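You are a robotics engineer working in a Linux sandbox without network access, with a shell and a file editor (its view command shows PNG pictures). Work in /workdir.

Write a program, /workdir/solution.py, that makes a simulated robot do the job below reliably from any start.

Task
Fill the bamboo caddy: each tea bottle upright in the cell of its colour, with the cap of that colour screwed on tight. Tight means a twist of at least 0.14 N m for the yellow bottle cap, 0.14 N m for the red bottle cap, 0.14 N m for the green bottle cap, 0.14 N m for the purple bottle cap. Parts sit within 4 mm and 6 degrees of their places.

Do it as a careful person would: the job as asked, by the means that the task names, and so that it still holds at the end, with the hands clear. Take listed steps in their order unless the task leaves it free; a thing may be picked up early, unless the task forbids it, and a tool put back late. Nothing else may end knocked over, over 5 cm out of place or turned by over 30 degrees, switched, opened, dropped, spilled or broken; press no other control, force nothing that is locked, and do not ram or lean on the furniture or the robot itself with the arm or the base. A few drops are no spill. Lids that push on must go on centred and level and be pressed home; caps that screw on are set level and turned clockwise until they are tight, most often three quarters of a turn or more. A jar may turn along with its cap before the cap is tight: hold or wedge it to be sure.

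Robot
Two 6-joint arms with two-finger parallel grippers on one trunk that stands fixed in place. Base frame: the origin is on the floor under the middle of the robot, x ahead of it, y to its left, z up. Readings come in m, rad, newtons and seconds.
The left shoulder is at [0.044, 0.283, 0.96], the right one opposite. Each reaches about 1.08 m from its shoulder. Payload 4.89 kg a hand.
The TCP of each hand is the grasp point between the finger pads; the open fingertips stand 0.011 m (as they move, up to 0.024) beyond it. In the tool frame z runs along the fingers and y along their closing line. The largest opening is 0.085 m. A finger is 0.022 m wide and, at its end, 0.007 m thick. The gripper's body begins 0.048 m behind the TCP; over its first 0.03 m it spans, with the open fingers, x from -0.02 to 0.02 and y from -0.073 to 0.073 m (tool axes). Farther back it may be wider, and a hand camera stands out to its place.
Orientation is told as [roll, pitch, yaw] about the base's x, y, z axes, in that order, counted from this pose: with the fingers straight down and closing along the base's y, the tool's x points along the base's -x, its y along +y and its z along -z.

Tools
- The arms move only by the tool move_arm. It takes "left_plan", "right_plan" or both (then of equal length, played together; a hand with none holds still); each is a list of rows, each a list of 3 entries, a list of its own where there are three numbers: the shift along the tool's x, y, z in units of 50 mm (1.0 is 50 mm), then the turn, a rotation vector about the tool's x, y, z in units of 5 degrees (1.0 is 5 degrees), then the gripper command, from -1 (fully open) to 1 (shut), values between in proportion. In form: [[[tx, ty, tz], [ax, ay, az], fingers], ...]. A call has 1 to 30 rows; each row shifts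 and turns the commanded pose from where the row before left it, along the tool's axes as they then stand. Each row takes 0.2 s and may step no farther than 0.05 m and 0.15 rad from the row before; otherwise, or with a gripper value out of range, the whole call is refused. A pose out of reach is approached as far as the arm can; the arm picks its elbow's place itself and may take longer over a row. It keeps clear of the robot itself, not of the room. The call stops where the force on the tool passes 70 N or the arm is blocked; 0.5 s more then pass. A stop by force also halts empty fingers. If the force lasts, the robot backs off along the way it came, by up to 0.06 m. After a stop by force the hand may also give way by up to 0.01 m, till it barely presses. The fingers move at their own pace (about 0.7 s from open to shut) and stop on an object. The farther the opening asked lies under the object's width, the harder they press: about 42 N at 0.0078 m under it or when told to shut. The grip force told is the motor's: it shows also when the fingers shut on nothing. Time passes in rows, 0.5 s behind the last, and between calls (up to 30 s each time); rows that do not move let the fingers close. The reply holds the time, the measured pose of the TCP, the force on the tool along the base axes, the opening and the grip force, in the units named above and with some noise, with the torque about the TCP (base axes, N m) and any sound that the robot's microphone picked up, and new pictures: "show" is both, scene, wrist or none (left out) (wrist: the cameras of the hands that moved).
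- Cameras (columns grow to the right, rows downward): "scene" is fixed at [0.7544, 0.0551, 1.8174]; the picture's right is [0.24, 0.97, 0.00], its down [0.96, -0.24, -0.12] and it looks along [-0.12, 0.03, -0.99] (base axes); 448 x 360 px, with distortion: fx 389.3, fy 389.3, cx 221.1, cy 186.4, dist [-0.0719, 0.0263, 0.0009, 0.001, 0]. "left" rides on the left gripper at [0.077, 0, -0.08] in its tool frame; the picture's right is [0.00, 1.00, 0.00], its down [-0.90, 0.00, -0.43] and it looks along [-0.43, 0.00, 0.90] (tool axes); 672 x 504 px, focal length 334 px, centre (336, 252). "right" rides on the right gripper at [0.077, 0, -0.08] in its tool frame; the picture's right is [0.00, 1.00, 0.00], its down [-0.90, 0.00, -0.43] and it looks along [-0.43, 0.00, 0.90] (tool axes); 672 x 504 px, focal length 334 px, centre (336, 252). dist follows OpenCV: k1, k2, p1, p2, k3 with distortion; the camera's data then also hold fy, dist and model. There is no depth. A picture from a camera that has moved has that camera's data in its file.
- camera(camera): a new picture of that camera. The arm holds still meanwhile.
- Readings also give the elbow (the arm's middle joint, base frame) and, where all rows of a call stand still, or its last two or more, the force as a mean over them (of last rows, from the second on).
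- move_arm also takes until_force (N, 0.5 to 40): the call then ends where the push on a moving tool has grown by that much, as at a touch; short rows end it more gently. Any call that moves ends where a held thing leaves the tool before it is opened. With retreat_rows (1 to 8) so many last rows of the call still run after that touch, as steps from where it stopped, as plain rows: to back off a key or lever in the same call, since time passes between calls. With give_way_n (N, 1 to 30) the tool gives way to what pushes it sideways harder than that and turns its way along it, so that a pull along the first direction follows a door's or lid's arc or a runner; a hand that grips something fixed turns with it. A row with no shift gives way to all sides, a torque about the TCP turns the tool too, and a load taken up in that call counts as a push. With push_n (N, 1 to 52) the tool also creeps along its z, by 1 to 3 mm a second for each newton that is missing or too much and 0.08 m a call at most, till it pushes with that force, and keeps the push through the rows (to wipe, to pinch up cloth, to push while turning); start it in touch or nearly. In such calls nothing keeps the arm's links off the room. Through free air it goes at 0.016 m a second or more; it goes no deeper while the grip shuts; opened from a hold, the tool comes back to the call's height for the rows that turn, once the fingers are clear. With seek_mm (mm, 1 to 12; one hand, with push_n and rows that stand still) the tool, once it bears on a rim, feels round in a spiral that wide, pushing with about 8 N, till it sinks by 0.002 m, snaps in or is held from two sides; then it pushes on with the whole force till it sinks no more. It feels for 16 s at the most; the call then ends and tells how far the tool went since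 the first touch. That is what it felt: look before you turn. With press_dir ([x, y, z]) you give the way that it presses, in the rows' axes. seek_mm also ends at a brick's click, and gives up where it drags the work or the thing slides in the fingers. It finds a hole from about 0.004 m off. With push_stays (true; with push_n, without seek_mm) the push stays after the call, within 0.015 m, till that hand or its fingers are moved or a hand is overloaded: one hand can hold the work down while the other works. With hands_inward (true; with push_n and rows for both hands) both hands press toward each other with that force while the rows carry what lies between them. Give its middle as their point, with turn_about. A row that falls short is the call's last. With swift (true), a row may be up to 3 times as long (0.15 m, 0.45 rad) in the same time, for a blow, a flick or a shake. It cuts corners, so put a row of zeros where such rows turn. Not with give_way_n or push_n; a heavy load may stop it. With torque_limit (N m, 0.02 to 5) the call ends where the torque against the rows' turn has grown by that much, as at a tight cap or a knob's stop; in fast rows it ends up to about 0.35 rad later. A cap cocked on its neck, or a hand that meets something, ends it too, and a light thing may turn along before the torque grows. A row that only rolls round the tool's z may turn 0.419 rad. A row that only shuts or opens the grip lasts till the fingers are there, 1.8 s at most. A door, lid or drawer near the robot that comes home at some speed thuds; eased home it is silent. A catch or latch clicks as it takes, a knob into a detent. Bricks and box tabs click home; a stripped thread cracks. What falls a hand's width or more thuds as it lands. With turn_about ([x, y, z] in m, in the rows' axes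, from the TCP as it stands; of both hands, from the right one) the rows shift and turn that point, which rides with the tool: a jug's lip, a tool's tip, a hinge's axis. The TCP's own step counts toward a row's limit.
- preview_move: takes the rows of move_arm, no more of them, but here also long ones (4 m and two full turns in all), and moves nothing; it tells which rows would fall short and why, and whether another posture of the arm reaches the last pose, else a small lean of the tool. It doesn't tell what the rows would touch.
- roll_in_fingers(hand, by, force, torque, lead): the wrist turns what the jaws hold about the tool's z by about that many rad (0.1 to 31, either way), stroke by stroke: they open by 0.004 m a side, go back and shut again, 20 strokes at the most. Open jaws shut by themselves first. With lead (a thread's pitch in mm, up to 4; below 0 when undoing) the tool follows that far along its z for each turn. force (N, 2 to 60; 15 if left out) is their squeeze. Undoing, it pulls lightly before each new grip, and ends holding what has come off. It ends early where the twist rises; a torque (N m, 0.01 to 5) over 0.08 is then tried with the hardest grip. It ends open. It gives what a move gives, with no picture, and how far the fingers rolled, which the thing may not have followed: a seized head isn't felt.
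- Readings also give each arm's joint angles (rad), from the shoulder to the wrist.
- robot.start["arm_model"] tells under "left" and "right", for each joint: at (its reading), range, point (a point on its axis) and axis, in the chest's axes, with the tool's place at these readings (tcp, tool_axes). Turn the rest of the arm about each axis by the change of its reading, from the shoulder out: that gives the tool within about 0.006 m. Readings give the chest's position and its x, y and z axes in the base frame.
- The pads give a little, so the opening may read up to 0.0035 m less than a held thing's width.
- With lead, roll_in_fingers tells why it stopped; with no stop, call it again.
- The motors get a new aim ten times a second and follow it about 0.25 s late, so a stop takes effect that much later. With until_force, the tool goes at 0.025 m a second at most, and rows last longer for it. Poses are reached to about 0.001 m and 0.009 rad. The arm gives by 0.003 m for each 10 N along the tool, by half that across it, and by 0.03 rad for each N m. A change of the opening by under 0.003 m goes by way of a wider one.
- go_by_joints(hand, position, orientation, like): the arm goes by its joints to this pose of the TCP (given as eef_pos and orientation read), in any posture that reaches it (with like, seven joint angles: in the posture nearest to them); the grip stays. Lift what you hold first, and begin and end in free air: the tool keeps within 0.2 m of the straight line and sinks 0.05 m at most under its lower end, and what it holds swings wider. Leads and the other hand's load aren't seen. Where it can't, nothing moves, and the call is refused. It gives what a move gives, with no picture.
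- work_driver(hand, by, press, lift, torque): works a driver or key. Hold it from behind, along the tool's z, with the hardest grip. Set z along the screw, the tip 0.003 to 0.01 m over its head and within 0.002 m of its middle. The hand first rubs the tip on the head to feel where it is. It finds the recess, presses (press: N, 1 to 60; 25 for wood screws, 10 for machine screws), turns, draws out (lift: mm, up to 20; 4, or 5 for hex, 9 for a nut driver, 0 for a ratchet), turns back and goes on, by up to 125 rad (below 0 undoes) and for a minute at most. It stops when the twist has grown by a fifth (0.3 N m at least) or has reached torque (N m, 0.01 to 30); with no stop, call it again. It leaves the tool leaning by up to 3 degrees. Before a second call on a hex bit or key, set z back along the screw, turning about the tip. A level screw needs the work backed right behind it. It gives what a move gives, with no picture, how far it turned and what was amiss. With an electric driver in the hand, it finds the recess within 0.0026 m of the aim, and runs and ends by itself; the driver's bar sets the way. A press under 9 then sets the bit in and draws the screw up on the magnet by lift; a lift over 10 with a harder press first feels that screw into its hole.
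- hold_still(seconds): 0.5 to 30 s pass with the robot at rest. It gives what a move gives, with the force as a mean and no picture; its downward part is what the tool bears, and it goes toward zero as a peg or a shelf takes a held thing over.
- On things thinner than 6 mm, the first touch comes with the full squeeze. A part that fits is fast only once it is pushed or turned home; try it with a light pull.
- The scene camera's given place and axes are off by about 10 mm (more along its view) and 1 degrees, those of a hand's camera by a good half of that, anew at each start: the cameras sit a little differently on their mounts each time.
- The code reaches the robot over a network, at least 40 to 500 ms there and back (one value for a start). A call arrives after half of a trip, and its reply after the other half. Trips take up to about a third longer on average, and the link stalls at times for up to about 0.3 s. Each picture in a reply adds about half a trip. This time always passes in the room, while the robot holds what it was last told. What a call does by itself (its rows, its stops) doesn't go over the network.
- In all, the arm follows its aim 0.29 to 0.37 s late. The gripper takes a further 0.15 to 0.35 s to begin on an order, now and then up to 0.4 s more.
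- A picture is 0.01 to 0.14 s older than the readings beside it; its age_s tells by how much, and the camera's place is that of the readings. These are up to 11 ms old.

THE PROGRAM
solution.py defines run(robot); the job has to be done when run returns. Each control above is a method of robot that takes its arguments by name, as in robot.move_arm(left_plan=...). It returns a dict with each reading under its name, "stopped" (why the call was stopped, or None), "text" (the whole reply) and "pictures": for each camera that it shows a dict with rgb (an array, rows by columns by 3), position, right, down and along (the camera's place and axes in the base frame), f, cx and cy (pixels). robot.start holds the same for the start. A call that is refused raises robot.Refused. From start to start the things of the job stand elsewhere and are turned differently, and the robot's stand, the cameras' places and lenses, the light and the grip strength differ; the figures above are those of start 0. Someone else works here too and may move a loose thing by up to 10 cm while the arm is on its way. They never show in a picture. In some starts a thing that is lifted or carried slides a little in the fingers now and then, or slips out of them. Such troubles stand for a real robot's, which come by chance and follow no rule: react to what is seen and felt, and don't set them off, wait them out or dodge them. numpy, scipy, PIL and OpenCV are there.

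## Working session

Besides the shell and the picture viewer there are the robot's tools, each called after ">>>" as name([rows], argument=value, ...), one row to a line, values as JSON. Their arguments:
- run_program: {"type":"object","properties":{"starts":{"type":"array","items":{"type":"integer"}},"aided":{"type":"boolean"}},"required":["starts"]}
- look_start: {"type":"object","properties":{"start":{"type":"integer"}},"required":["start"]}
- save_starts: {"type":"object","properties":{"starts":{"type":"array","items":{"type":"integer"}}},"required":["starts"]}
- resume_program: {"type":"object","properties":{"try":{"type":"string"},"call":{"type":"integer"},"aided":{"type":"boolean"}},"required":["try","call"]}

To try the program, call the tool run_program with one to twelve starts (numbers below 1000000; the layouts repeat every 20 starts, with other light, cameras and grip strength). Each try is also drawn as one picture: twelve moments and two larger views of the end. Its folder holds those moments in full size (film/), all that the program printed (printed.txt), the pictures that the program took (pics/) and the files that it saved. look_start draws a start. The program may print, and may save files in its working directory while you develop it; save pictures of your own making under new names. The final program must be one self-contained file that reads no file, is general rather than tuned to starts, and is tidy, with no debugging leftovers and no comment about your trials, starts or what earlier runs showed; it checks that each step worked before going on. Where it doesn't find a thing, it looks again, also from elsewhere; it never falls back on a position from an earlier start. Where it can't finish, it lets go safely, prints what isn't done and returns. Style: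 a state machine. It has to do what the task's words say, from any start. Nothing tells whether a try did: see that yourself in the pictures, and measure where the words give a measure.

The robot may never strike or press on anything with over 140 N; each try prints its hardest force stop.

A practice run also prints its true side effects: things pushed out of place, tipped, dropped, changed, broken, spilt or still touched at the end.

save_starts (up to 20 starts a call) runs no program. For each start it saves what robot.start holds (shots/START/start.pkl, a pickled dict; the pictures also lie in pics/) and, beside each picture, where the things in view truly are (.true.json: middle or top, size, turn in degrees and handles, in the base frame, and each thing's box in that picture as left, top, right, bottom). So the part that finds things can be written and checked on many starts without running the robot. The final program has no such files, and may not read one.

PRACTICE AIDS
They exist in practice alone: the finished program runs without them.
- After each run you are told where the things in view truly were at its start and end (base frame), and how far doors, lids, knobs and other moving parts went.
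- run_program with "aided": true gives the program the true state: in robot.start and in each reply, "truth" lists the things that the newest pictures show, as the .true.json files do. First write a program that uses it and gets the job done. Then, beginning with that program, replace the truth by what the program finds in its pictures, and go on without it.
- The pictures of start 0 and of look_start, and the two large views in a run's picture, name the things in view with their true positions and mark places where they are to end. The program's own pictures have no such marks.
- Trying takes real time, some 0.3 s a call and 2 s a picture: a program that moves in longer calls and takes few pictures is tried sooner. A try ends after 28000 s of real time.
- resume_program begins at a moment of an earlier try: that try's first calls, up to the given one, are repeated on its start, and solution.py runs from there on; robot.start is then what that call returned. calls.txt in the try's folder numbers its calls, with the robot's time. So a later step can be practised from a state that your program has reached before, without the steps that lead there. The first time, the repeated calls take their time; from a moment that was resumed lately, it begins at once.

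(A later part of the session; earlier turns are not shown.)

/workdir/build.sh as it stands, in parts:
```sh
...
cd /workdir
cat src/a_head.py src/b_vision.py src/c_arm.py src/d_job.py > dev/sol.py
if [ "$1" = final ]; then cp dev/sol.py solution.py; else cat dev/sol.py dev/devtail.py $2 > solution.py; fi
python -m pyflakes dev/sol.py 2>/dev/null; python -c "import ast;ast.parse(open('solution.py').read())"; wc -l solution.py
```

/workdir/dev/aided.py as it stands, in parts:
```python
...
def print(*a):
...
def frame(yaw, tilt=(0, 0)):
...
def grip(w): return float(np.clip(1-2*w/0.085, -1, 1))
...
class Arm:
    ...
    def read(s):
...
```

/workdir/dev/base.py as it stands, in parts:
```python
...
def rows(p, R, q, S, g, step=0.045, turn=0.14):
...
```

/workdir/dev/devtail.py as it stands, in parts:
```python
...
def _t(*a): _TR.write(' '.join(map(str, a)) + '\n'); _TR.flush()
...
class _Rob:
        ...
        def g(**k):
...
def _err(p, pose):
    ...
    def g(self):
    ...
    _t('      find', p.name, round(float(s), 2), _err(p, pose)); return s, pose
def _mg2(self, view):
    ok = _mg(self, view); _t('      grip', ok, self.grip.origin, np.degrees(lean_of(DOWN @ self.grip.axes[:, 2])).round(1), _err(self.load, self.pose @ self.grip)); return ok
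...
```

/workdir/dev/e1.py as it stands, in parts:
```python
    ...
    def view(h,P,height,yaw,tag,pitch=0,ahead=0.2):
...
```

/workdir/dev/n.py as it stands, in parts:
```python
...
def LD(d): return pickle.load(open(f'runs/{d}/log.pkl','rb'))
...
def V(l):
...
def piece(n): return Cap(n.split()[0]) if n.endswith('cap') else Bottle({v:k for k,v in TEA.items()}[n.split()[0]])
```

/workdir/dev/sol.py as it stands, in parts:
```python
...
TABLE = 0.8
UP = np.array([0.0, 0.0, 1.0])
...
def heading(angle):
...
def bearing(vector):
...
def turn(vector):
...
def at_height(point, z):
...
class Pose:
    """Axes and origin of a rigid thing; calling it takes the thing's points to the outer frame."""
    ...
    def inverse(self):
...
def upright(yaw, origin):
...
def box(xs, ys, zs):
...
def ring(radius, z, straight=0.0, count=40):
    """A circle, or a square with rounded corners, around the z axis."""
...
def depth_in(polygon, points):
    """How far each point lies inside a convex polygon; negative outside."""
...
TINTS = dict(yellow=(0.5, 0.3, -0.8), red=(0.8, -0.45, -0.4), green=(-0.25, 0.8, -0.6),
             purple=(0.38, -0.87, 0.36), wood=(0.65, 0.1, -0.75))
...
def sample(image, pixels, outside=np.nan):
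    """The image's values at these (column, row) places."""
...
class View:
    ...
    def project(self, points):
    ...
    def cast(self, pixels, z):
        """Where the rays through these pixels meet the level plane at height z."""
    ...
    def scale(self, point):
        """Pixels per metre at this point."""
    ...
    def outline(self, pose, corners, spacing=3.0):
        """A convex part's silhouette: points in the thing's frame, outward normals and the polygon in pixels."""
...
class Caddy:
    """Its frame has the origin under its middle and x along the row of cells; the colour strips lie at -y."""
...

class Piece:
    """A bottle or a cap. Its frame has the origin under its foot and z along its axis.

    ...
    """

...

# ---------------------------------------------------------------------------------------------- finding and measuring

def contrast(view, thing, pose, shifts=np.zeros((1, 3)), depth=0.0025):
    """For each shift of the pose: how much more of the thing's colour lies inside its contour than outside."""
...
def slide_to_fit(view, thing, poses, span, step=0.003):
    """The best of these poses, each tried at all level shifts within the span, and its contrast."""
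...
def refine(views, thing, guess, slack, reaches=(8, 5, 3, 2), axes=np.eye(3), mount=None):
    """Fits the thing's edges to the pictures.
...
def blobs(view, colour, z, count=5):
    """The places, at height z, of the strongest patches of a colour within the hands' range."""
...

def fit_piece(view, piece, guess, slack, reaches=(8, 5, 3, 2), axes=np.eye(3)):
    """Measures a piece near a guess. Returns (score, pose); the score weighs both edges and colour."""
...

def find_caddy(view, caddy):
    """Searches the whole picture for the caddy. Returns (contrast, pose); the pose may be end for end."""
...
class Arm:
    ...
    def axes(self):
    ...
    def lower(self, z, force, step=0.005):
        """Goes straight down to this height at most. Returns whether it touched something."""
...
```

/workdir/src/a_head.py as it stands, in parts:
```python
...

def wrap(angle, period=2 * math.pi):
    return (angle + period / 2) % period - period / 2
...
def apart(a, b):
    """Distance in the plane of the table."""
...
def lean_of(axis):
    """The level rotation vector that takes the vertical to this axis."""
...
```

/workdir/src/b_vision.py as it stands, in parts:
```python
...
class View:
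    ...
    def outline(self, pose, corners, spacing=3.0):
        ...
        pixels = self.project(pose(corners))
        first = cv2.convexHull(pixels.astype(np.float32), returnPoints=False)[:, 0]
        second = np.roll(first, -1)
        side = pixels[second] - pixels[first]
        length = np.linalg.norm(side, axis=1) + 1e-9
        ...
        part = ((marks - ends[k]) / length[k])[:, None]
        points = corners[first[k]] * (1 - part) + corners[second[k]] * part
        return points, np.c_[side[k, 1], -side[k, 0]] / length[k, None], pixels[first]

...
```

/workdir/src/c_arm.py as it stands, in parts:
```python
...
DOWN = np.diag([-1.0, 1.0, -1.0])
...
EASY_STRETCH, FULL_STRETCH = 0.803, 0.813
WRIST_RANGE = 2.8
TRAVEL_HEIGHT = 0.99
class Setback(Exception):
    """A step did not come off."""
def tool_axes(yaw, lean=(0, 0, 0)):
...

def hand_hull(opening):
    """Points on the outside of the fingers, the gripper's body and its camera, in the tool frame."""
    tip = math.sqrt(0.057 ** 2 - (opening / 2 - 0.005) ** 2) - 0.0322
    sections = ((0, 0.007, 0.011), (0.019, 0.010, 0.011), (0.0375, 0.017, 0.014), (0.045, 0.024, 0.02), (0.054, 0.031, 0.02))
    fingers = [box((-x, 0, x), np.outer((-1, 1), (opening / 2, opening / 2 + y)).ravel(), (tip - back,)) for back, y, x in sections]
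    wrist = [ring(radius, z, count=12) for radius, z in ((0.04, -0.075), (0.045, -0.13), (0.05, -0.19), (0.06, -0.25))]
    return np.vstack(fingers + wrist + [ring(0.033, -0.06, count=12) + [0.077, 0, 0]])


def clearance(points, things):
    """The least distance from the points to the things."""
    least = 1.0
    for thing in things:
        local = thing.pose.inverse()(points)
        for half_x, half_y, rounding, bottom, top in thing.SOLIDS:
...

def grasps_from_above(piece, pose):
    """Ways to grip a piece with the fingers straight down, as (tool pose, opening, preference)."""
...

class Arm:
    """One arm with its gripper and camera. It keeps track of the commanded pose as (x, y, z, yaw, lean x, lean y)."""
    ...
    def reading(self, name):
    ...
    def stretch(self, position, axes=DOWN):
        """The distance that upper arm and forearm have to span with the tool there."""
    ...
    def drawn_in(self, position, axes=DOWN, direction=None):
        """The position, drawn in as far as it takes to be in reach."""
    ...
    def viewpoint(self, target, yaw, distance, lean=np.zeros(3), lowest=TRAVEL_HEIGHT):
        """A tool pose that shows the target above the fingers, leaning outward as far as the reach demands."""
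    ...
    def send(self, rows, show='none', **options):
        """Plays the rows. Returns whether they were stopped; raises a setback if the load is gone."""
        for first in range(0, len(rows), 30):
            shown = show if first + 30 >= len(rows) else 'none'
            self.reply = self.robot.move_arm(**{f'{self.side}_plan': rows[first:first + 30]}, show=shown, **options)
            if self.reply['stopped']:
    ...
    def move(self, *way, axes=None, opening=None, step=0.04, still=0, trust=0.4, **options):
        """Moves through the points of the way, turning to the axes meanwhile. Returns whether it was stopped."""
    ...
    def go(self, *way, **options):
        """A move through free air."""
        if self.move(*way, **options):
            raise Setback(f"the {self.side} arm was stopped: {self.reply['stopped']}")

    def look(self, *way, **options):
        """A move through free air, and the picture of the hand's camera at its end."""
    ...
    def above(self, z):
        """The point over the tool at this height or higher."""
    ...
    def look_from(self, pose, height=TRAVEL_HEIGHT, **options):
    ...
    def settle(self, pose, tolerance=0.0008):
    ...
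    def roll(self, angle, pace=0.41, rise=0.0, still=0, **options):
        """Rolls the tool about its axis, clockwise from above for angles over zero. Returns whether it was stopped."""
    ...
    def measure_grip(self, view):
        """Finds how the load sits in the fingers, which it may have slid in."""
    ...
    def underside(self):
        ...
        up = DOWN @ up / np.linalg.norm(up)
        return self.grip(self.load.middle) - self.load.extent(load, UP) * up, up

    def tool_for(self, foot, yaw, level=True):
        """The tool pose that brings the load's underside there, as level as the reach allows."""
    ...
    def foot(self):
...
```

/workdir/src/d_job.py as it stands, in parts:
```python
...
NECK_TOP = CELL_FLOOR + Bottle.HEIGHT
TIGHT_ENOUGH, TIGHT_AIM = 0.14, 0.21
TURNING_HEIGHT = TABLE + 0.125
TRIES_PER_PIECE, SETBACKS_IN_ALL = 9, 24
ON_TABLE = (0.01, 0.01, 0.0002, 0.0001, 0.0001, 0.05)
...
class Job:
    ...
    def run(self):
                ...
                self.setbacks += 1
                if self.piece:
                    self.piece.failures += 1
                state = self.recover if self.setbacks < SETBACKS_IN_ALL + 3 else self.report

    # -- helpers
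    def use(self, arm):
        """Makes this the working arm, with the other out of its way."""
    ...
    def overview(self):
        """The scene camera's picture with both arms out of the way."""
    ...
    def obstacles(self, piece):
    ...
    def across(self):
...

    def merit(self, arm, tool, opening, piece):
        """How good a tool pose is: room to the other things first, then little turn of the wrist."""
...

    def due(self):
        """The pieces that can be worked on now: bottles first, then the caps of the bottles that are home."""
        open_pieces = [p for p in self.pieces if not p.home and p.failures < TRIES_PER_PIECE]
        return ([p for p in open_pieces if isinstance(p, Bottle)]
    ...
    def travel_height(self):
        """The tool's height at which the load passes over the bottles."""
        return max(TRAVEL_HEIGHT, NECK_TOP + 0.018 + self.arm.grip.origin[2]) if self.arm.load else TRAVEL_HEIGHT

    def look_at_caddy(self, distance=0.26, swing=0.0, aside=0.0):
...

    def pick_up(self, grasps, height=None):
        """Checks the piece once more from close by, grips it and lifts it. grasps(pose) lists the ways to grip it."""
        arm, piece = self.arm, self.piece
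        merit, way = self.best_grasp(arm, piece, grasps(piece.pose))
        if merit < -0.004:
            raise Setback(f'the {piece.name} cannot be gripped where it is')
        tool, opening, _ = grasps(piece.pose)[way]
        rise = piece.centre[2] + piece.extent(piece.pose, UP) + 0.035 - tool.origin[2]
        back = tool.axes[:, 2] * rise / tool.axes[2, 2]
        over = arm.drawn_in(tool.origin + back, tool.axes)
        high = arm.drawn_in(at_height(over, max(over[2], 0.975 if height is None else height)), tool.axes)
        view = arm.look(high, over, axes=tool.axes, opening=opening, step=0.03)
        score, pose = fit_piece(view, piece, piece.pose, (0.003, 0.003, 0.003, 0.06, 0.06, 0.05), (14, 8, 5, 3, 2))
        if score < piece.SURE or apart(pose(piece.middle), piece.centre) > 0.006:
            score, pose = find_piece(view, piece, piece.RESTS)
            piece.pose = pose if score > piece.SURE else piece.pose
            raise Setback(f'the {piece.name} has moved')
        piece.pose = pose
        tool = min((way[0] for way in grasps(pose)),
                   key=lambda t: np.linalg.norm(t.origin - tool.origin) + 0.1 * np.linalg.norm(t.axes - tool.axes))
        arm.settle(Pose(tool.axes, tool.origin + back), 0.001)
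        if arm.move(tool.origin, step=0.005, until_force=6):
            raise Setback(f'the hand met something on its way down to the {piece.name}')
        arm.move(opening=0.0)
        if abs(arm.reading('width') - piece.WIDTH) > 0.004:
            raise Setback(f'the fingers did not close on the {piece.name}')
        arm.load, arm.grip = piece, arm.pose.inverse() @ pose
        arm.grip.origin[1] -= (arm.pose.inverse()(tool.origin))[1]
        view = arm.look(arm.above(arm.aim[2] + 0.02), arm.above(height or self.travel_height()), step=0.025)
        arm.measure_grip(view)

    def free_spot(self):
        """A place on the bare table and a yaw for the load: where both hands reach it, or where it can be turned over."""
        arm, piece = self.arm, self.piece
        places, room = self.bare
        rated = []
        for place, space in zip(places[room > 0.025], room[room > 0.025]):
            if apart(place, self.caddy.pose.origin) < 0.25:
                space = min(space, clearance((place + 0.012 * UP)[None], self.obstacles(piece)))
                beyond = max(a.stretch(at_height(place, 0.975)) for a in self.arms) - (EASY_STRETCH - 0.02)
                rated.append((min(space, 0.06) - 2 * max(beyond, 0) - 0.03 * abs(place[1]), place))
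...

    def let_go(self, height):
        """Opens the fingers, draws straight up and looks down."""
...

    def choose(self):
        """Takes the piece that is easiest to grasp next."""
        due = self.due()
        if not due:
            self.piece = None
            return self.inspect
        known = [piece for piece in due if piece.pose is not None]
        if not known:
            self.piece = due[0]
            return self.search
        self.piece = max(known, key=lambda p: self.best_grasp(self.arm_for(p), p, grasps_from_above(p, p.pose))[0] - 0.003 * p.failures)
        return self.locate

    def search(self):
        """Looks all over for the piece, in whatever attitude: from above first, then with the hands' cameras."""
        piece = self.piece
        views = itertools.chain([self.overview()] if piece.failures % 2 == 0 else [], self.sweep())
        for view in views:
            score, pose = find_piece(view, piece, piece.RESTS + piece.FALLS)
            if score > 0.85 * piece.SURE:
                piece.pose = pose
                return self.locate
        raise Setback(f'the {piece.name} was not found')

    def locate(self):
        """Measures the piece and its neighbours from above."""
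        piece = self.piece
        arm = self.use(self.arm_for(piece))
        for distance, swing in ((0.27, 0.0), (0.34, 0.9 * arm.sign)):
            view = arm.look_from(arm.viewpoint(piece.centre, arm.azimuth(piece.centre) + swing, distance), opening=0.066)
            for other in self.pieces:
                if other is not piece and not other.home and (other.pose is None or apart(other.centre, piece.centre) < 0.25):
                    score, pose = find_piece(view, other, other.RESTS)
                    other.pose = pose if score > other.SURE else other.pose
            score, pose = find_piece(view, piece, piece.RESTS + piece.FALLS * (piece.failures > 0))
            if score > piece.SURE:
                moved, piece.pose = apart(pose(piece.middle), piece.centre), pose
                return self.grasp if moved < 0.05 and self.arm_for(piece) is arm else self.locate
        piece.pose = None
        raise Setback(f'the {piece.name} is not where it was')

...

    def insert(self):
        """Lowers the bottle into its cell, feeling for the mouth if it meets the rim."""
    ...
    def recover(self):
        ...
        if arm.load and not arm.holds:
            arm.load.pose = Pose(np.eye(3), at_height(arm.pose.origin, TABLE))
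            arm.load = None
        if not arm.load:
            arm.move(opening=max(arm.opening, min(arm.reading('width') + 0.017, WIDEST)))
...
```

View /workdir/dev/v.png

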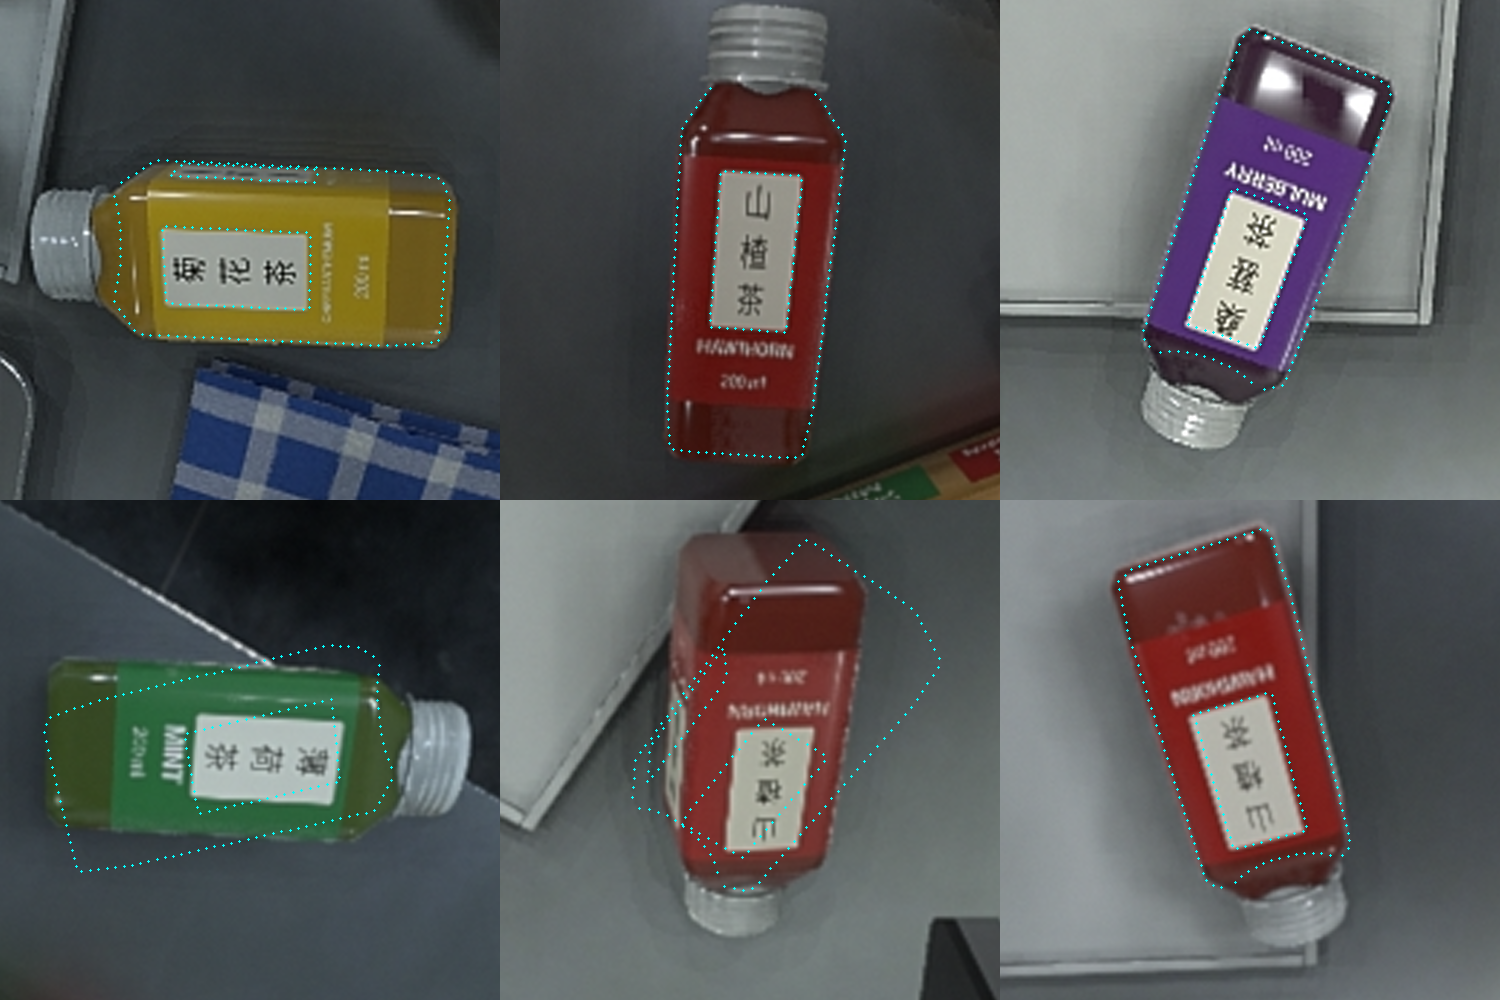

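```bash
cd /workdir; python - <<'EOF'
def sub(f, a, b):
    s=open(f).read(); assert s.count(a)==1,(f,a,s.count(a)); open(f,'w').write(s.replace(a,b))
def between(f, a, b, new):
    s=open(f).read(); i=s.index(a); j=s.index(b,i) if b else len(s); open(f,'w').write(s[:i]+new+s[j:])
A,B,C,D=('src/a_head.py','src/b_vision.py','src/c_arm.py','src/d_job.py')
between(B,'class Piece:','# ---------------------------------------------------------------------------------------------- finding','''def tipped(tilt, count, z=0.0, span=2 * math.pi):
    """Poses that are tilted by this angle, toward so many headings."""
    return [Pose(turn(a * UP) @ turn((0, tilt, 0)), (0, 0, z)) for a in np.arange(count) * span / count]


class Piece:
    """A bottle or a cap. Its frame has the origin under its foot and z along its axis.

    SOLIDS are rounded prisms (half x, half y, rounding, bottom, top) that enclose it. RESTS are the attitudes
    in which it normally stands, FALLS and PROPS those in which it may lie or lean after a drop. From a score of
    SURE on, it is found. To be turned over, it is gripped at the height HANDLE with the hand leaning by LEAN.
    """

    def __init__(self, colour):
        self.colour = colour
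        self.name = f'{colour} {type(self).__name__.lower()}'
        self.middle = np.array([0, 0, self.HEIGHT / 2])
        self.pose = None
        self.home = False
        self.in_doubt = False
        self.tries = 0

    @property
    def centre(self):
        return self.pose(self.middle)

    def placed(self, axes, centre):
        return Pose(axes, centre - axes @ self.middle)

    def end_for_end(self, pose):
        return self.placed(pose.axes @ turn((0, math.pi, 0)), pose(self.middle))

    def extent(self, pose, direction):
        """How far it reaches from its middle in this direction."""
        along = min(abs(pose.axes[:, 2] @ direction), 1.0)
        return (self.HEIGHT * along + self.WIDTH * math.sqrt(1 - along ** 2)) / 2

    def facing(self, view, pose):
        """The cosine between its axis and the way to the camera."""
        sight = view.camera.origin - pose(self.middle)
        return sight @ pose.axes[:, 2] / np.linalg.norm(sight)

    def edges(self, view, pose):
        return [(*self.contour(view, pose), TINTS[self.colour])]


class Bottle(Piece):
    HEIGHT, WIDTH, SURE, HANDLE, LEAN = 0.128, 0.048, 0.45, 0.08, 0.88
    SOLIDS = [(0.019, 0.019, 0.005, 0.0, 0.101), (0.0, 0.0, 0.0205, 0.1, HEIGHT + 0.003)]
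    LABEL = np.vstack([ring(0.0055, 0.0186, 0.0181), ring(0.0055, 0.0951, 0.0181)])
    BODY = np.vstack([ring(0.003, 0.001, 0.0175), ring(0.0055, 0.005, 0.018), LABEL, ring(0.0165, 0.108)])
    TOP = np.vstack([ring(0.0191, 0.110), ring(0.0171, HEIGHT)])
    PANEL = box((0.024,), (-0.01164, 0.01164), (0.0431, 0.0865))
    RESTS = tipped(0.0, 6, TABLE + 0.006, math.pi / 2)
    FALLS = tipped(math.pi / 2, 30, TABLE + 0.027)
    PROPS = tipped(0.45, 8) + tipped(1.1, 16) + tipped(math.pi - 1.1, 16)

    def contour(self, view, pose):
        """The border of its colour: of the label if seen from above, else of the whole body, and of the white panels."""
        from_above = self.facing(view, pose) > 0.6
        body, body_normals, body_polygon = view.outline(pose, self.LABEL if from_above else self.BODY)
        neck, neck_normals, neck_polygon = view.outline(pose, self.TOP)
        free = depth_in(neck_polygon, view.project(pose(body))) < -1
        over = from_above & (depth_in(body_polygon, view.project(pose(neck))) > 1)
        parts = [(body[free], body_normals[free]), (neck[over], -neck_normals[over])]
        return self.above_rim(parts + ([] if from_above else self.panels(view, pose)))

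    def panels(self, view, pose):
        parts, eye = [], pose.inverse()(view.camera.origin)
        for angle in np.arange(4) * math.pi / 2:
            corners = self.PANEL @ turn(angle * UP).T
            sight = eye - corners.mean(0)
            if sight @ heading(angle) > 0.15 * np.linalg.norm(sight):
                points, normals, _ = view.outline(pose, corners)
                parts.append((points, -normals))
        return parts

    def above_rim(self, parts):
        """Joins the parts of a contour, less what the caddy hides."""
        points, normals = map(np.vstack, zip(*parts))
        shown = points[:, 2] > self.home * (Caddy.HEIGHT - Caddy.FLOOR + 0.005)
        return points[shown], normals[shown]

    def edges(self, view, pose):
        close_above = view.scale(pose(self.middle)) > 700 and self.facing(view, pose) > 0.6
        parts = [self.contour(view, pose)] + (self.panels(view, pose) if close_above else [])
        return [(*self.above_rim(parts), TINTS[self.colour])]


class Cap(Piece):
    HEIGHT, WIDTH, SURE, HANDLE, LEAN = 0.018, 0.0405, 0.65, 0.009, 0.96
    SOLIDS = [(0.0, 0.0, 0.0205, 0.0, HEIGHT)]
    BODY = np.vstack([ring(0.0202, 0.0007), ring(0.020, 0.017), ring(0.0193, HEIGHT)])
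    RESTS = tipped(0.0, 1, TABLE + 0.006)
    FALLS = tipped(math.pi / 2, 12, TABLE + 0.023, math.pi) + [upright(0, (0, 0, TABLE + z)) for z in (0.045, 0.09, 0.13)]
    PROPS = tipped(0.5, 8) + tipped(1.0, 12)

    def contour(self, view, pose):
        return view.outline(pose, self.BODY)[:2]

    def upside(self, view, pose):
        """Over zero if the closed top is where the pose has it, under zero if the dark, open side is there."""
        facing = self.facing(view, pose)
        rim, within = (sample(view.hsv[..., 2], view.project(pose(ring(radius, self.HEIGHT * (facing > 0)))), 1)
                       for radius in (0.0185, 0.013))
        return np.clip(np.median(within / (rim + 1)) - 0.8, -0.2, 0.2) * facing * (abs(facing) > 0.3)


''')
between(B,'def fit_piece(','def find_caddy','''def fit_jointly(views, piece, guess, slack, reaches=(8, 5, 3, 2)):
    """Measures a piece near a guess. Returns (score, pose); the score weighs edges and colour in the two best pictures."""
    pose, shares = refine(views, piece, guess, slack, reaches)
    scores = [math.sqrt(share * max(contrast(view, piece, pose)[0], 0)) for view, share in zip(views, shares)]
    return np.mean(sorted(scores)[-2:]), pose


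def fit_piece(view, piece, guess, slack, reaches=(8, 5, 3, 2)):
    return fit_jointly([view], piece, guess, slack, reaches)


def find_piece(view, piece, attitudes):
    """Searches the whole picture for a piece in one of these attitudes. Returns (score, pose)."""
    best = (0.0, None)
    fine = view.scale(view.cast(view.centre, TABLE)) > 600
    for z in sorted({round(a(piece.middle)[2], 2) for a in attitudes}):
        group = [a for a in attitudes if round(a(piece.middle)[2], 2) == z]
        for place in blobs(view, piece.colour, z):
            poses = [piece.placed(a.axes, at_height(place, a(piece.middle)[2])) for a in group]
            score, pose = slide_to_fit(view, piece, poses, 0.3 * piece.HEIGHT + 0.009)
            if score > 0.15 and fine:
                pose = slide_to_fit(view, piece, [pose], 0.006, 0.002)[1]
                score, pose = fit_piece(view, piece, pose, (0.005, 0.005, 0.003, 0.05, 0.05, 0.15))
            if score > best[0]:
                best = (score, pose)
    return best


def triangulate(views, piece, rough):
    """Measures a piece in any attitude and at any height, from the rough pose that it has in the first picture."""
    def best_shift(pose, shifts, depth):
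        scores = sum(contrast(view, piece, pose, shifts, depth) for view in views)
        return scores.max(), Pose(pose.axes, pose.origin + shifts[scores.argmax()])

    centre = rough(piece.middle)
    ray = (centre - views[0].camera.origin) / (centre - views[0].camera.origin)[2]
    heights = np.arange(TABLE + 0.008, TABLE + 0.16, 0.003) - centre[2]
    centre = best_shift(rough, heights[:, None] * ray, 0.004)[1](piece.middle)
    ticks = np.linspace(-1, 1, 7) * (0.1 * piece.HEIGHT + 0.005)
    guesses = [best_shift(piece.placed(attitude.axes, centre), box(ticks, ticks, ticks), 0.004)
               for attitude in [rough, *piece.RESTS, *piece.FALLS, *piece.PROPS]]
    guesses = [pose for _, pose in sorted(guesses, key=lambda guess: -guess[0])[:4]]
    score, pose = max((fit_jointly(views, piece, guess, (0.01, 0.01, 0.01, 0.3, 0.3, 0.3), (12, 8, 5, 3, 2))
                       for guess in guesses), key=lambda fit: fit[0])
    if isinstance(piece, Cap):
        believed = 0.01 * pose.axes[:, 2] @ piece.pose.axes[:, 2]
        if believed + sum(piece.upside(view, pose) for view in views) < 0:
            pose = piece.end_for_end(pose)
    return score, pose


''')
EOF
cat src/a_head.py src/b_vision.py src/c_arm.py > dev/sol.py
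cat > dev/t1.py <<'EOF'
from n import *
import time
for d in sorted(glob.glob('runs/014*')):
    L=LD(d[5:]); k=0
    for i,l in enumerate(L[:-1]):
        n=l['piece']; m=L[i+1]
        if n and n in l['all'] and n.endswith(sys.argv[1]) and l['tag']=='locate' and m['tag']=='grasp' and m['piece']==n and not m['held'] and 15<l['all'][n]['tilt'] and (l['all'][n]['tilt']<170 or n.endswith('cap')):
            pc=piece(n); t=m['all'][n]; vs=[V(l),V(m)]; t0=time.time()
            s0,p0=find_piece(vs[0],pc,pc.RESTS+pc.FALLS); pc.pose=p0
            s,p=triangulate(vs,pc,p0)
            print(d[-2:],i,n[:6],t['tilt'],'single %.2f'%s0,((p0(pc.middle)-t['centre'])*1000).round(0),'stereo %.2f'%s,((p(pc.middle)-t['centre'])*1000).round(1),'tilt %.0f brg %.0f yaw %.0f'%(math.degrees(p.tilt),math.degrees(bearing(p.axes[:,2])),t['yaw']),round(time.time()-t0,1))
            k+=1
            if k>3: break
EOF
python dev/t1.py bottle; python dev/t1.py cap
```

```text
61 32 hawtho 100 single 0.82 [ 2.  1. -3.] stereo 0.85 [-0.3  0.5  0.5] tilt 100 brg 97 yaw 86 4.8
61 34 chrysa 90 single 0.87 [-0.  0.  3.] stereo 0.80 [ 0.1 -0.1  0.4] tilt 91 brg -76 yaw 104 3.6
61 37 chrysa 90 single 0.92 [2. 0. 2.] stereo 0.86 [0.4 0.2 0.1] tilt 91 brg -80 yaw 87 5.1
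61 40 hawtho 100 single 0.81 [ 3.  1. -4.] stereo 0.86 [-0.4  0.7  0.5] tilt 100 brg 98 yaw 86 5.8
62 31 chrysa 90 single 0.60 [ 3. -5. -4.] stereo 0.82 [-0.6  0.2  1.7] tilt 91 brg 1 yaw 91 7.0
62 37 hawtho 90 single 0.99 [-0. -1.  2.] stereo 0.91 [ 0.9 -0.6 -0.2] tilt 91 brg 154 yaw 154 4.9
64 33 mulber 88 single 0.97 [ 2. -0. -4.] stereo 0.89 [ 1.4 -0.4  0.1] tilt 88 brg -11 yaw -101 4.6
64 54 hawtho 99 single 0.90 [-2.  0. -0.] stereo 0.92 [ 0.5 -0.6 -0.5] tilt 100 brg 162 yaw -108 4.8
64 56 hawtho 99 single 0.90 [-1.  0. -0.] stereo 0.90 [ 0.5 -0.3 -0.2] tilt 100 brg 162 yaw -108 2.7
64 62 hawtho 90 single 0.93 [-0.  0.  2.] stereo 0.94 [ 0.   0.9 -0.1] tilt 91 brg -134 yaw -43 5.1
67 35 mint t 90 single 0.96 [-0.  0.  1.] stereo 0.95 [ 0.2 -0.4 -0.3] tilt 91 brg 114 yaw 40 6.0
70 40 hawtho 90 single 0.75 [ 3. -1. -5.] stereo 0.77 [ 0.5 -0.8  0.6] tilt 90 brg -110 yaw 8 4.6
70 54 mint t 90 single 0.78 [ 1. -1.  2.] stereo 0.72 [ 0.9 -1.   1.1] tilt 91 brg 68 yaw -112 3.0
70 65 hawtho 90 single 0.85 [ 0. -1.  3.] stereo 0.78 [ 0.5 -0.7 -0.3] tilt 92 brg 68 yaw -112 3.6
70 73 hawtho 90 single 0.80 [1. 0. 2.] stereo 0.77 [ 1.1 -0.4  0.5] tilt 90 brg -66 yaw 114 2.8
73 42 hawtho 95 single 0.93 [ 2.  1. -3.] stereo 0.84 [-1.3  0.1  1.2] tilt 96 brg -0 yaw -121 2.9
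73 48 chrysa 90 single 0.76 [-0. -0.  3.] stereo 0.85 [ 0.  -0.3  0.4] tilt 91 brg 72 yaw 72 3.7
73 64 hawtho 90 single 0.97 [-1. -0.  3.] stereo 0.87 [-0.5 -0.9  0.3] tilt 92 brg 64 yaw -116 6.5
73 84 hawtho 90 single 0.84 [ 1. -0.  3.] stereo 0.81 [0.6 0.4 0.3] tilt 90 brg 84 yaw -95 6.4
76 27 chrysa 90 single 0.95 [ 1. -0. -1.] stereo 0.90 [1.  0.3 0.7] tilt 91 brg 167 yaw -102 6.8
78 34 hawtho 89 single 0.91 [ 1. -0. -4.] stereo 0.83 [-0.4 -0.6  0.2] tilt 91 brg 29 yaw -61 4.4
61 98 purple 180 single 0.91 [ 0. -0.  5.] stereo 0.73 [-0.8  0.3  2.4] tilt 179 brg -176 yaw 147 0.9
61 108 purple 90 single 0.99 [0. 0. 3.] stereo 0.88 [0.1 0.2 1.4] tilt 92 brg -103 yaw -14 0.9
61 114 purple 90 single 0.99 [0. 1. 2.] stereo 0.88 [0.2 0.  0.8] tilt 90 brg -103 yaw -13 1.5
61 120 purple 90 single 1.00 [0. 1. 2.] stereo 0.91 [0.2 0.5 0.4] tilt 91 brg -103 yaw -13 1.3
64 77 yellow 90 single 0.99 [-0. -0.  2.] stereo 0.94 [-0.2 -0.3  0.3] tilt 90 brg 45 yaw 135 2.0
64 92 green  180 single 0.81 [-1. -1.  5.] stereo 0.80 [ 0.6 -0.2  2.2] tilt 174 brg -18 yaw -17 1.7
64 97 green  135 single 0.78 [ 1.  0. -2.] stereo 0.92 [0.2 0.6 0.1] tilt 136 brg -48 yaw 46 1.2
64 99 green  135 single 0.79 [ 1. -0. -1.] stereo 0.93 [0.2 0.1 1.2] tilt 135 brg -49 yaw 46 1.7
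67 68 purple 180 single 0.98 [-0. -1.  6.] stereo 0.85 [-0.5 -0.1  2.4] tilt 179 brg 151 yaw 1 1.7
67 85 red bo 180 single 0.97 [-1. -0.  6.] stereo 0.87 [-0.5 -0.3  1.7] tilt 179 brg 139 yaw 174 1.6
67 89 red bo 180 single 0.91 [-2. -0.  6.] stereo 0.83 [-1.  -0.2  2.8] tilt 179 brg 148 yaw 66 1.3
67 101 red bo 180 single 1.00 [-0. -0.  6.] stereo 0.92 [-0.1  0.   2.7] tilt 177 brg -180 yaw -21 1.1
70 101 purple 180 single 0.75 [-0. -0.  5.] stereo 0.67 [ 0.5 -0.6  0.8] tilt 130 brg 44 yaw -180 1.2
70 106 yellow 180 single 0.84 [-1.  0.  6.] stereo 0.74 [ 0.6 -0.4  0.7] tilt 176 brg -125 yaw 158 0.8
70 108 yellow 180 single 0.87 [-1.  0.  6.] stereo 0.76 [ 1.6 -1.4 -0.4] tilt 137 brg 0 yaw 158 0.8
70 110 yellow 180 single 0.86 [-1.  0.  6.] stereo 0.75 [ 0.5 -0.5  0.2] tilt 179 brg -75 yaw 158 1.0
73 123 purple 180 single 0.91 [-0. -0.  6.] stereo 0.79 [1.1 0.1 1.4] tilt 143 brg 35 yaw 61 0.7
73 125 purple 180 single 0.89 [ 0. -0.  5.] stereo 0.77 [1.3 0.1 0.1] tilt 178 brg 99 yaw 61 0.7
73 127 purple 180 single 0.92 [0. 0. 6.] stereo 0.76 [1.1 0.1 0.1] tilt 133 brg 47 yaw 61 0.7
73 133 purple 180 single 0.96 [-0. -1.  6.] stereo 0.85 [-0.1 -0.4  1.7] tilt 178 brg -130 yaw 131 0.7
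76 78 green  180 single 0.95 [ 0. -0.  6.] stereo 0.85 [0.8 0.  0.7] tilt 174 brg 112 yaw 135 0.6
76 88 red bo 180 single 0.94 [-1.  0.  5.] stereo 0.80 [-0.6 -0.1  1.8] tilt 179 brg 145 yaw -110 1.0
78 80 yellow 40 single 0.88 [-5.  1. 34.] stereo 0.87 [-0.2  0.4  2.7] tilt 11 brg 26 yaw -70 1.2
78 84 yellow 40 single 0.84 [-6.  3. 34.] stereo 0.86 [-0.6  0.5  3.1] tilt 10 brg 25 yaw -70 1.3
78 91 yellow 180 single 0.92 [-1. -1.  6.] stereo 0.89 [ 0.3 -0.6  3.2] tilt 175 brg 27 yaw 14 1.3
78 99 yellow 180 single 0.96 [-1. -0.  6.] stereo 0.87 [ 0.3 -0.4  3. ] tilt 174 brg 27 yaw 14 0.9
```

```bash
cd /workdir; cat > dev/ed.py <<'EOF'
def sub(f, a, b):
    s=open(f).read(); assert s.count(a)==1,(f,a,s.count(a)); open(f,'w').write(s.replace(a,b))
def between(f, a, b, new):
    s=open(f).read(); i=s.index(a); j=s.index(b,i) if b else len(s); open(f,'w').write(s[:i]+new+s[j:])
A,B,C,D=('src/a_head.py','src/b_vision.py','src/c_arm.py','src/d_job.py')
T='dev/devtail.py'
EOF
PYTHONPATH=dev python - <<'EOF'
from ed import *
sub(B,'''                       for guess in guesses), key=lambda fit: fit[0])''','''                       for guess in guesses), key=lambda fit: fit[0] - 0.05 * fit[1].slant)''')
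sub(B,'''    def placed(self, axes, centre):''','''    @property
    def attitudes(self):
        return self.RESTS + self.FALLS * self.in_doubt

    def placed(self, axes, centre):''')
sub(A,'''    @property
    def lies(self):''','''    @property
    def slant(self):
        """The angle by which its axis is off the vertical or the horizontal, whichever is nearer."""
        return abs(wrap(self.tilt, math.pi / 2))

    @property
    def lies(self):''')
between(C,'def hand_hull','def clearance','''def hand_hull(opening):
    """Points on the outside of the fingers, the gripper's body, the wrist and the camera, in the tool frame."""
    tip = math.sqrt(0.057 ** 2 - (opening / 2 - 0.005) ** 2) - 0.0322
    sections = ((0, 0.007, 0.011), (0.019, 0.010, 0.011), (0.0375, 0.017, 0.014), (0.045, 0.024, 0.02),
                (0.054, 0.031, 0.02), (0.072, 0.031, 0.02), (0.09, 0.031, 0.02))
    fingers = [box((-x, 0, x), np.outer((-1, 1), (opening / 2, opening / 2 + y)).ravel(), (tip - back,))
               for back, y, x in sections]
    palm = box((-0.02, 0.02), (-0.015, 0, 0.015), (-0.048,))
    wrist = [ring(0.035 + 0.08 * back, -back, count=14) for back in np.arange(0.075, 0.29, 0.02)]
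    camera = [ring(0.033, z, count=12) + [0.077, 0, 0] for z in (-0.06, -0.085, -0.11)]
    return np.vstack([*fingers, palm, *wrist, *camera])


''')
between(C,'def grasps_from_above','class Arm:','''class Grasp:
    """A way to grip a piece: the tool's pose, the opening to come with, and how far back the approach begins."""

    def __init__(self, piece, pose, tool, opening, preference=0.0):
        self.tool, self.opening, self.preference = tool, opening, preference
        rise = pose(piece.middle)[2] + piece.extent(pose, UP) + 0.035 - tool.origin[2]
        self.standoff = Pose(tool.axes, tool.origin + tool.axes[:, 2] * rise / tool.axes[2, 2])


def low_grasp(piece, pose, yaw, pitch, height, preference=0.0):
    """Takes a cap or a lying bottle at this height on its axis, with the hand leaning back toward the yaw by the pitch.

    The fingertips stay clear of the side that it rests on, and of the side that a quarter turn would rest it on.
    """
    axes = tool_axes(yaw) @ turn((0, pitch, 0))
    depth = min(piece.extent(pose, UP) - 0.004 - 0.011 * abs(math.sin(pitch)), 0.0115)
    room = max(piece.extent(pose, heading(yaw)) - 0.003 - 0.011 * math.cos(pitch), 0.0)
    tips = pose((0, 0, height)) - depth * UP - np.clip(0.01 * math.sin(pitch), -room, room) * heading(yaw)
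    return Grasp(piece, pose, Pose(axes, tips - 0.0225 * axes[:, 2]), piece.WIDTH + 0.018, preference)


def carrying_grasps(piece, pose):
    """The ways to grip a piece from above."""
    axis = pose.axes[:, 2]
    if isinstance(piece, Bottle) and not pose.lies:
        lean = lean_of(axis) * (pose.tilt > 0.15)
        return [Grasp(piece, pose, Pose(tool_axes(pose.yaw + k * math.pi / 2, lean), pose((0, 0, height))), opening, preference)
                for k in range(4) for height, opening, preference in ((0.089, 0.066, 0.002), (0.101, 0.062, 0.0))]
    yaws = np.arange(24) * math.pi / 12 if abs(axis[2]) > 0.96 else bearing(axis) + np.array([0, math.pi])
    offsets = (0.0, -0.025, 0.02) if isinstance(piece, Bottle) else (0.0,)
    return [low_grasp(piece, pose, yaw, pitch, piece.HEIGHT / 2 + offset, -0.012 * abs(pitch) - 0.05 * abs(offset))
            for yaw in yaws for pitch in (0.0, 0.25, -0.25, 0.5, -0.5) for offset in offsets]


def turning_grasp(piece, pose, yaw):
    """The grip from which a quarter turn of the hand brings a fallen piece nearer to upright."""
    return low_grasp(piece, pose, bearing(pose.axes[:, 2]) if pose.lies else yaw, piece.LEAN, piece.HANDLE)


''')
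sub(C,'''        if self.move(*way, **options):
            raise Setback(f"the {self.side} arm was stopped: {self.reply['stopped']}")
''','''        if self.move(*way, **options) or np.linalg.norm(self.reading('contact_force')) > 15:
            raise Setback(f'the {self.side} arm met something')
''')
sub(C,'''        return self.grip(self.load.middle) - self.load.extent(load, UP) * up, up''','''        return self.grip(self.load.middle) - self.load.extent(self.grip, up) * up, up''')

between(D,'    def merit(self','    def due(self','''    def merit(self, arm, piece, opening, *tools):
        """How good the worst of these tool poses is: room to the other things first, then little turn of the wrist."""
        twist = max(arm.twist(tool.origin, tool.axes) for tool in tools)
        if twist > WRIST_RANGE or arm.stretch(tools[0].origin, tools[0].axes) > FULL_STRETCH:
            return -1.0
        hull = hand_hull(opening)
        return min(clearance(np.vstack([tool(hull) for tool in tools]), self.obstacles(piece)), 0.008) - 0.0005 * twist

    def best_grasp(self, arm, piece, grasps):
        """(merit, grasp) of the best of these grasps."""
        return max(((self.merit(arm, piece, g.opening, g.tool, g.standoff) + g.preference, g) for g in grasps), key=first)

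    def best_turn(self, piece, pose, squareness):
        """(merit, arm, yaw) of the best quarter turn of a fallen piece in this pose, about square to the arm's plane."""
        options = [(-1.0, None, None)]
        for yaw in [bearing(pose.axes[:, 2])] if pose.lies else np.arange(16) * math.pi / 8:
            grasp = turning_grasp(piece, pose, yaw)
            sweep = [grasp.tool @ Pose(turn((0, -angle, 0)), (0, 0, 0)) for angle in (0, math.pi / 4, math.pi / 2)]
            sweep.append(grasp.standoff)
            for arm in self.arms:
                square = abs(math.sin(yaw - arm.azimuth(grasp.tool.origin, grasp.tool.axes))) > squareness
                if square and all(arm.stretch(t.origin + 0.09 * UP, t.axes) < EASY_STRETCH for t in sweep):
                    options.append((self.merit(arm, piece, grasp.opening, *sweep) + 0.001 * (arm is self.arm), arm, yaw))
        return max(options, key=first)

    def room_at(self, place):
        """How far the bare table reaches round this place."""
        places, room = self.bare
        return room[np.argmin(np.hypot(*(places - place)[:, :2].T))]

''')
sub(A,'''def wrap(angle''','''def first(entry):
    return entry[0]


def wrap(angle''')
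sub(D,"p.failures < TRIES_PER_PIECE]","p.tries < TRIES_PER_PIECE]")
sub(D,'''        return max(TRAVEL_HEIGHT, NECK_TOP + 0.018 + self.arm.grip.origin[2]) if self.arm.load else TRAVEL_HEIGHT
''','''        load = self.arm.load
        hanging = np.linalg.norm(self.arm.grip(load.middle)) + load.HEIGHT / 2 if load else 0.0
        return max(TRAVEL_HEIGHT, NECK_TOP + 0.018 + hanging)
''')
between(D,'    def pick_up(self','    def let_go(self','''    def pick_up(self, grasps, height=None):
        """Checks the piece once more from close by, grips it and lifts it. grasps(pose) lists the ways to grip it."""
        arm, piece = self.arm, self.piece
        merit, planned = self.best_grasp(arm, piece, grasps(piece.pose))
        if merit < -0.006:
            raise Setback(f'the {piece.name} cannot be gripped where it is')
        axes, over = planned.standoff.axes, planned.standoff.origin
        arm.go(arm.above(CLEAR_HEIGHT), arm.drawn_in(at_height(over, max(over[2], CLEAR_HEIGHT)), axes),
               axes=axes, opening=planned.opening)
        view = arm.look(arm.drawn_in(over, axes), step=0.005, until_force=6)
        score, pose = fit_piece(view, piece, piece.pose, (0.003, 0.003, 0.003, 0.06, 0.06, 0.05), (14, 8, 5, 3, 2))
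        if score < piece.SURE or apart(pose(piece.middle), piece.centre) > 0.006:
            raise Setback(f'the {piece.name} has moved')
        piece.pose = pose
        grasp = min(grasps(pose), key=lambda g: np.linalg.norm(g.tool.origin - planned.tool.origin)
                    + 0.1 * np.linalg.norm(g.tool.axes - axes))
        arm.settle(grasp.standoff, 0.001)
        if arm.move(grasp.tool.origin, step=0.005, until_force=6):
            raise Setback(f'the hand met something on its way down to the {piece.name}')
        arm.move(opening=0.0)
        if abs(arm.reading('width') - piece.WIDTH) > 0.004:
            raise Setback(f'the fingers did not close on the {piece.name}')
        arm.load, arm.grip = piece, arm.pose.inverse() @ pose
        arm.grip.origin[1] -= arm.pose.inverse()(grasp.tool.origin)[1]
        arm.measure_grip(arm.look(arm.above(arm.aim[2] + 0.02), arm.above(height or self.travel_height()), step=0.025))

    def free_spot(self):
        """A place on the bare table and a yaw for the load: where both hands reach it, and where it can be turned over."""
        arm, piece = self.arm, self.piece
        places, room = self.bare
        others, rated, options = self.obstacles(piece), [], []
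        for place, space in zip(places[room > 0.025], room[room > 0.025]):
            if apart(place, self.caddy.pose.origin) < 0.25:
                space = min(space, clearance((place + 0.012 * UP)[None], others))
                beyond = max(a.stretch(at_height(place, CLEAR_HEIGHT)) for a in self.arms) - (EASY_STRETCH - 0.02)
                rated.append((min(space, 0.06) - 2 * max(beyond, 0) - 0.03 * abs(place[1]), place))
        spread = []
        for rating, place in sorted(rated, key=first, reverse=True):
            if len(spread) < 12 and all(apart(place, other) > 0.025 for _, other in spread):
                spread.append((rating, place))
        for rating, place in spread:
            turns = {}
            for yaw in self.across() + np.arange(16) * math.pi / 8:
                tool = arm.tool_for(place, yaw)
                load = tool @ arm.grip
                merit = min(self.merit(arm, piece, piece.WIDTH + 0.018, tool), clearance(load(piece.BODY[::4]), others))
                if not load.stands and merit > 0:
                    key = yaw * load.lies
                    turns[key] = turns.get(key) or self.best_turn(piece, load, 0.85)
                    merit += max(turns[key][0], -0.02)
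                options.append((rating + 4 * merit - 0.1 * (not load.stands and merit <= 0), place, yaw))
        if not options:
            raise Setback('there is no free place on the table')
        return max(options, key=first)[1:]

    def put_down(self, place, yaw, height):
        """Sets the load level on the table and lets go."""
        arm, piece = self.arm, self.piece
        tool = arm.tool_for(place, yaw)
        arm.measure_grip(arm.look_from(Pose(tool.axes, arm.drawn_in(at_height(tool.origin, height), tool.axes)), height))
        tool = arm.tool_for(place, yaw)
        touched = (arm.move(tool.origin + 0.012 * UP, axes=tool.axes, step=0.005, until_force=4)
                   or arm.lower(tool.origin[2] - 0.012, 4, 0.003))
        if not touched or abs(arm.foot[2] - TABLE) > 0.012:
            places, room = self.bare
            room[:] = np.minimum(room, np.hypot(*(places - place)[:, :2].T) - 0.02)
            raise Setback('the hand did not find bare table')
        load = arm.pose @ arm.grip
        piece.pose = Pose(load.axes, load.origin + (TABLE - arm.foot[2]) * UP)
        piece.in_doubt = not piece.pose.stands
        self.let_go(height)

''')
between(D,'    def choose(self','    def insert(self','''    def choose(self):
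        """Takes a piece that is lost next, or else the one that is easiest to grip."""
        def ease(piece):
            if piece.pose is None:
                return 0.02 - 0.01 * piece.tries
            return self.best_grasp(self.arm_for(piece), piece, carrying_grasps(piece, piece.pose))[0] - 0.003 * piece.tries

        self.piece = max(self.due(), key=ease, default=None)
        if self.piece is None:
            return self.inspect
        return self.search if self.piece.pose is None else self.locate

    def search(self):
        """Looks all over for the piece, in whatever attitude: from above first, then with the hands' cameras."""
        piece = self.piece
        piece.in_doubt = True
        for view in itertools.chain([self.overview()] if piece.tries % 2 else [], self.sweep()):
            score, pose = find_piece(view, piece, piece.attitudes)
            if score > 0.85 * piece.SURE:
                piece.pose = pose
                return self.locate
        raise Setback(f'the {piece.name} was not found')

    def locate(self):
        """Measures the piece and its neighbours from above, and from two sides as well if it may have fallen."""
        piece = self.piece
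        arm = self.use(self.arm_for(piece))
        for distance, swing in ((0.27, 0.0), (0.34, 0.9 * arm.sign)):
            azimuth = arm.azimuth(piece.centre)
            view = arm.look_from(arm.viewpoint(piece.centre, azimuth + swing, distance), opening=0.066)
            for other in self.pieces:
                if other is not piece and not other.home and (other.pose is None or apart(other.centre, piece.centre) < 0.25):
                    score, pose = find_piece(view, other, other.attitudes)
                    other.pose = pose if score > other.SURE else other.pose
            score, pose = find_piece(view, piece, piece.attitudes)
            if score < 0.8 * piece.SURE:
                continue
            centre = pose(piece.middle)
            if apart(centre, piece.centre) > 0.07:
                piece.pose, piece.tries = pose, piece.tries + 1
                return self.choose
            if piece.in_doubt or (isinstance(piece, Cap) and piece.upside(view, pose) < 0):
                sides = [arm.look_from(arm.viewpoint(centre, azimuth, 0.25, lean * heading(azimuth))) for lean in (-0.45, 0.45)]
                score, pose = triangulate([view, *sides], piece, pose)
            if score > piece.SURE:
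                piece.pose = pose
                ready = not pose.stands and pose.slant < 0.2 and self.room_at(piece.centre) > 0.02
                return self.turn_over if ready and self.best_turn(piece, pose, 0.7)[0] > 0.001 else self.grasp
        piece.pose = None
        raise Setback(f'the {piece.name} is not where it was')

    def grasp(self):
        self.use(self.arm_for(self.piece))
        self.pick_up(lambda pose: carrying_grasps(self.piece, pose))
        return self.deliver

    def deliver(self):
        """Sends the load home if it sits well in a hand that reaches there."""
        arm, piece = self.arm, self.piece
        sound = abs(arm.reading('width') - piece.WIDTH) < 0.004 and Pose(DOWN @ arm.grip.axes, (0, 0, 0)).tilt < 0.3
        if not sound or not self.can_deliver(arm, piece) or piece.tries >= TRIES_PER_PIECE:
            return self.set_down
        return self.insert if isinstance(piece, Bottle) else self.seat

    def set_down(self):
        """Puts the load on the bare table: for the other hand, for a better grip, or to be turned over."""
        self.put_down(*self.free_spot(), self.travel_height())
        self.piece.tries += 1
        return self.locate if self.piece.tries < TRIES_PER_PIECE else self.choose

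    def turn_over(self):
        """Gives a fallen piece a quarter turn: the hand grips it leaning one way and sets it down leaning the other."""
        piece = self.piece
        _, arm, yaw = self.best_turn(piece, piece.pose, 0.7)
        self.use(arm)
        self.pick_up(lambda pose: [turning_grasp(piece, pose, yaw)], TURNING_HEIGHT)
        self.put_down(at_height(piece.centre, TABLE), arm.aim[3], TURNING_HEIGHT)
        piece.tries += 1
        return self.locate if piece.tries < TRIES_PER_PIECE else self.choose

''')
sub(D,'''                if self.piece:
                    self.piece.failures += 1
''','''                if self.piece:
                    self.piece.tries += 1
                    self.piece.in_doubt = True
''')
sub(D,'''            arm.load.pose = Pose(np.eye(3), at_height(arm.pose.origin, TABLE))
            arm.load = None
''','''            arm.load.pose = upright(0, at_height(arm.pose.origin, TABLE))
            for piece in self.pieces:
                piece.in_doubt |= piece.pose is not None and apart(piece.centre, arm.pose.origin) < 0.2
            arm.load = None
''')
sub(D,"TURNING_HEIGHT = TABLE + 0.125\nTRIES_PER_PIECE, SETBACKS_IN_ALL = 9, 24","CLEAR_HEIGHT, TURNING_HEIGHT = 0.975, TABLE + 0.125\nTRIES_PER_PIECE, SETBACKS_IN_ALL = 16, 24")
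sub(C,'''        for first in range(0, len(rows), 30):
            shown = show if first + 30 >= len(rows) else 'none'
            self.reply = self.robot.move_arm(**{f'{self.side}_plan': rows[first:first + 30]}, show=shown, **options)''','''        for start in range(0, len(rows), 30):
            shown = show if start + 30 >= len(rows) else 'none'
            self.reply = self.robot.move_arm(**{f'{self.side}_plan': rows[start:start + 30]}, show=shown, **options)''')
s=open(B).read()
s=s.replace('''        first = cv2.convexHull(pixels.astype(np.float32), returnPoints=False)[:, 0]
        second = np.roll(first, -1)
        side = pixels[second] - pixels[first]''','''        hull = cv2.convexHull(pixels.astype(np.float32), returnPoints=False)[:, 0]
        following = np.roll(hull, -1)
        side = pixels[following] - pixels[hull]''').replace('''corners[first[k]] * (1 - part) + corners[second[k]] * part''','''corners[hull[k]] * (1 - part) + corners[following[k]] * part''').replace("/ length[k, None], pixels[first]","/ length[k, None], pixels[hull]")
open(B,'w').write(s)
sub(T,'''def _mg2(self, view):''','''_tri = triangulate
def triangulate(views, p, rough):
    s, pose = _tri(views, p, rough); _t('      tri', p.name, round(float(s), 2), _err(p, pose)); return s, pose
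_print = print
def print(*a):
    _t(*a)
    if not str(a[0]).startswith('Setback'): _print(*a)
def _mg2(self, view):''')
EOF
grep -n "failures" src/*.py; ./build.sh dev dev/x_drop.py; sed -n '/^class Job/,/def obstacles/p' src/d_job.py | head -5
```

```text
1476 solution.py
class Job:
    """The state machine. Each state is a method that returns the next state.

    survey -> calibrate -> choose -> locate -> grasp -> deliver -> insert | seat -> screw -> choose ... inspect -> finish
    deliver goes by set_down to the other hand where that is needed; any setback leads to recover.
```

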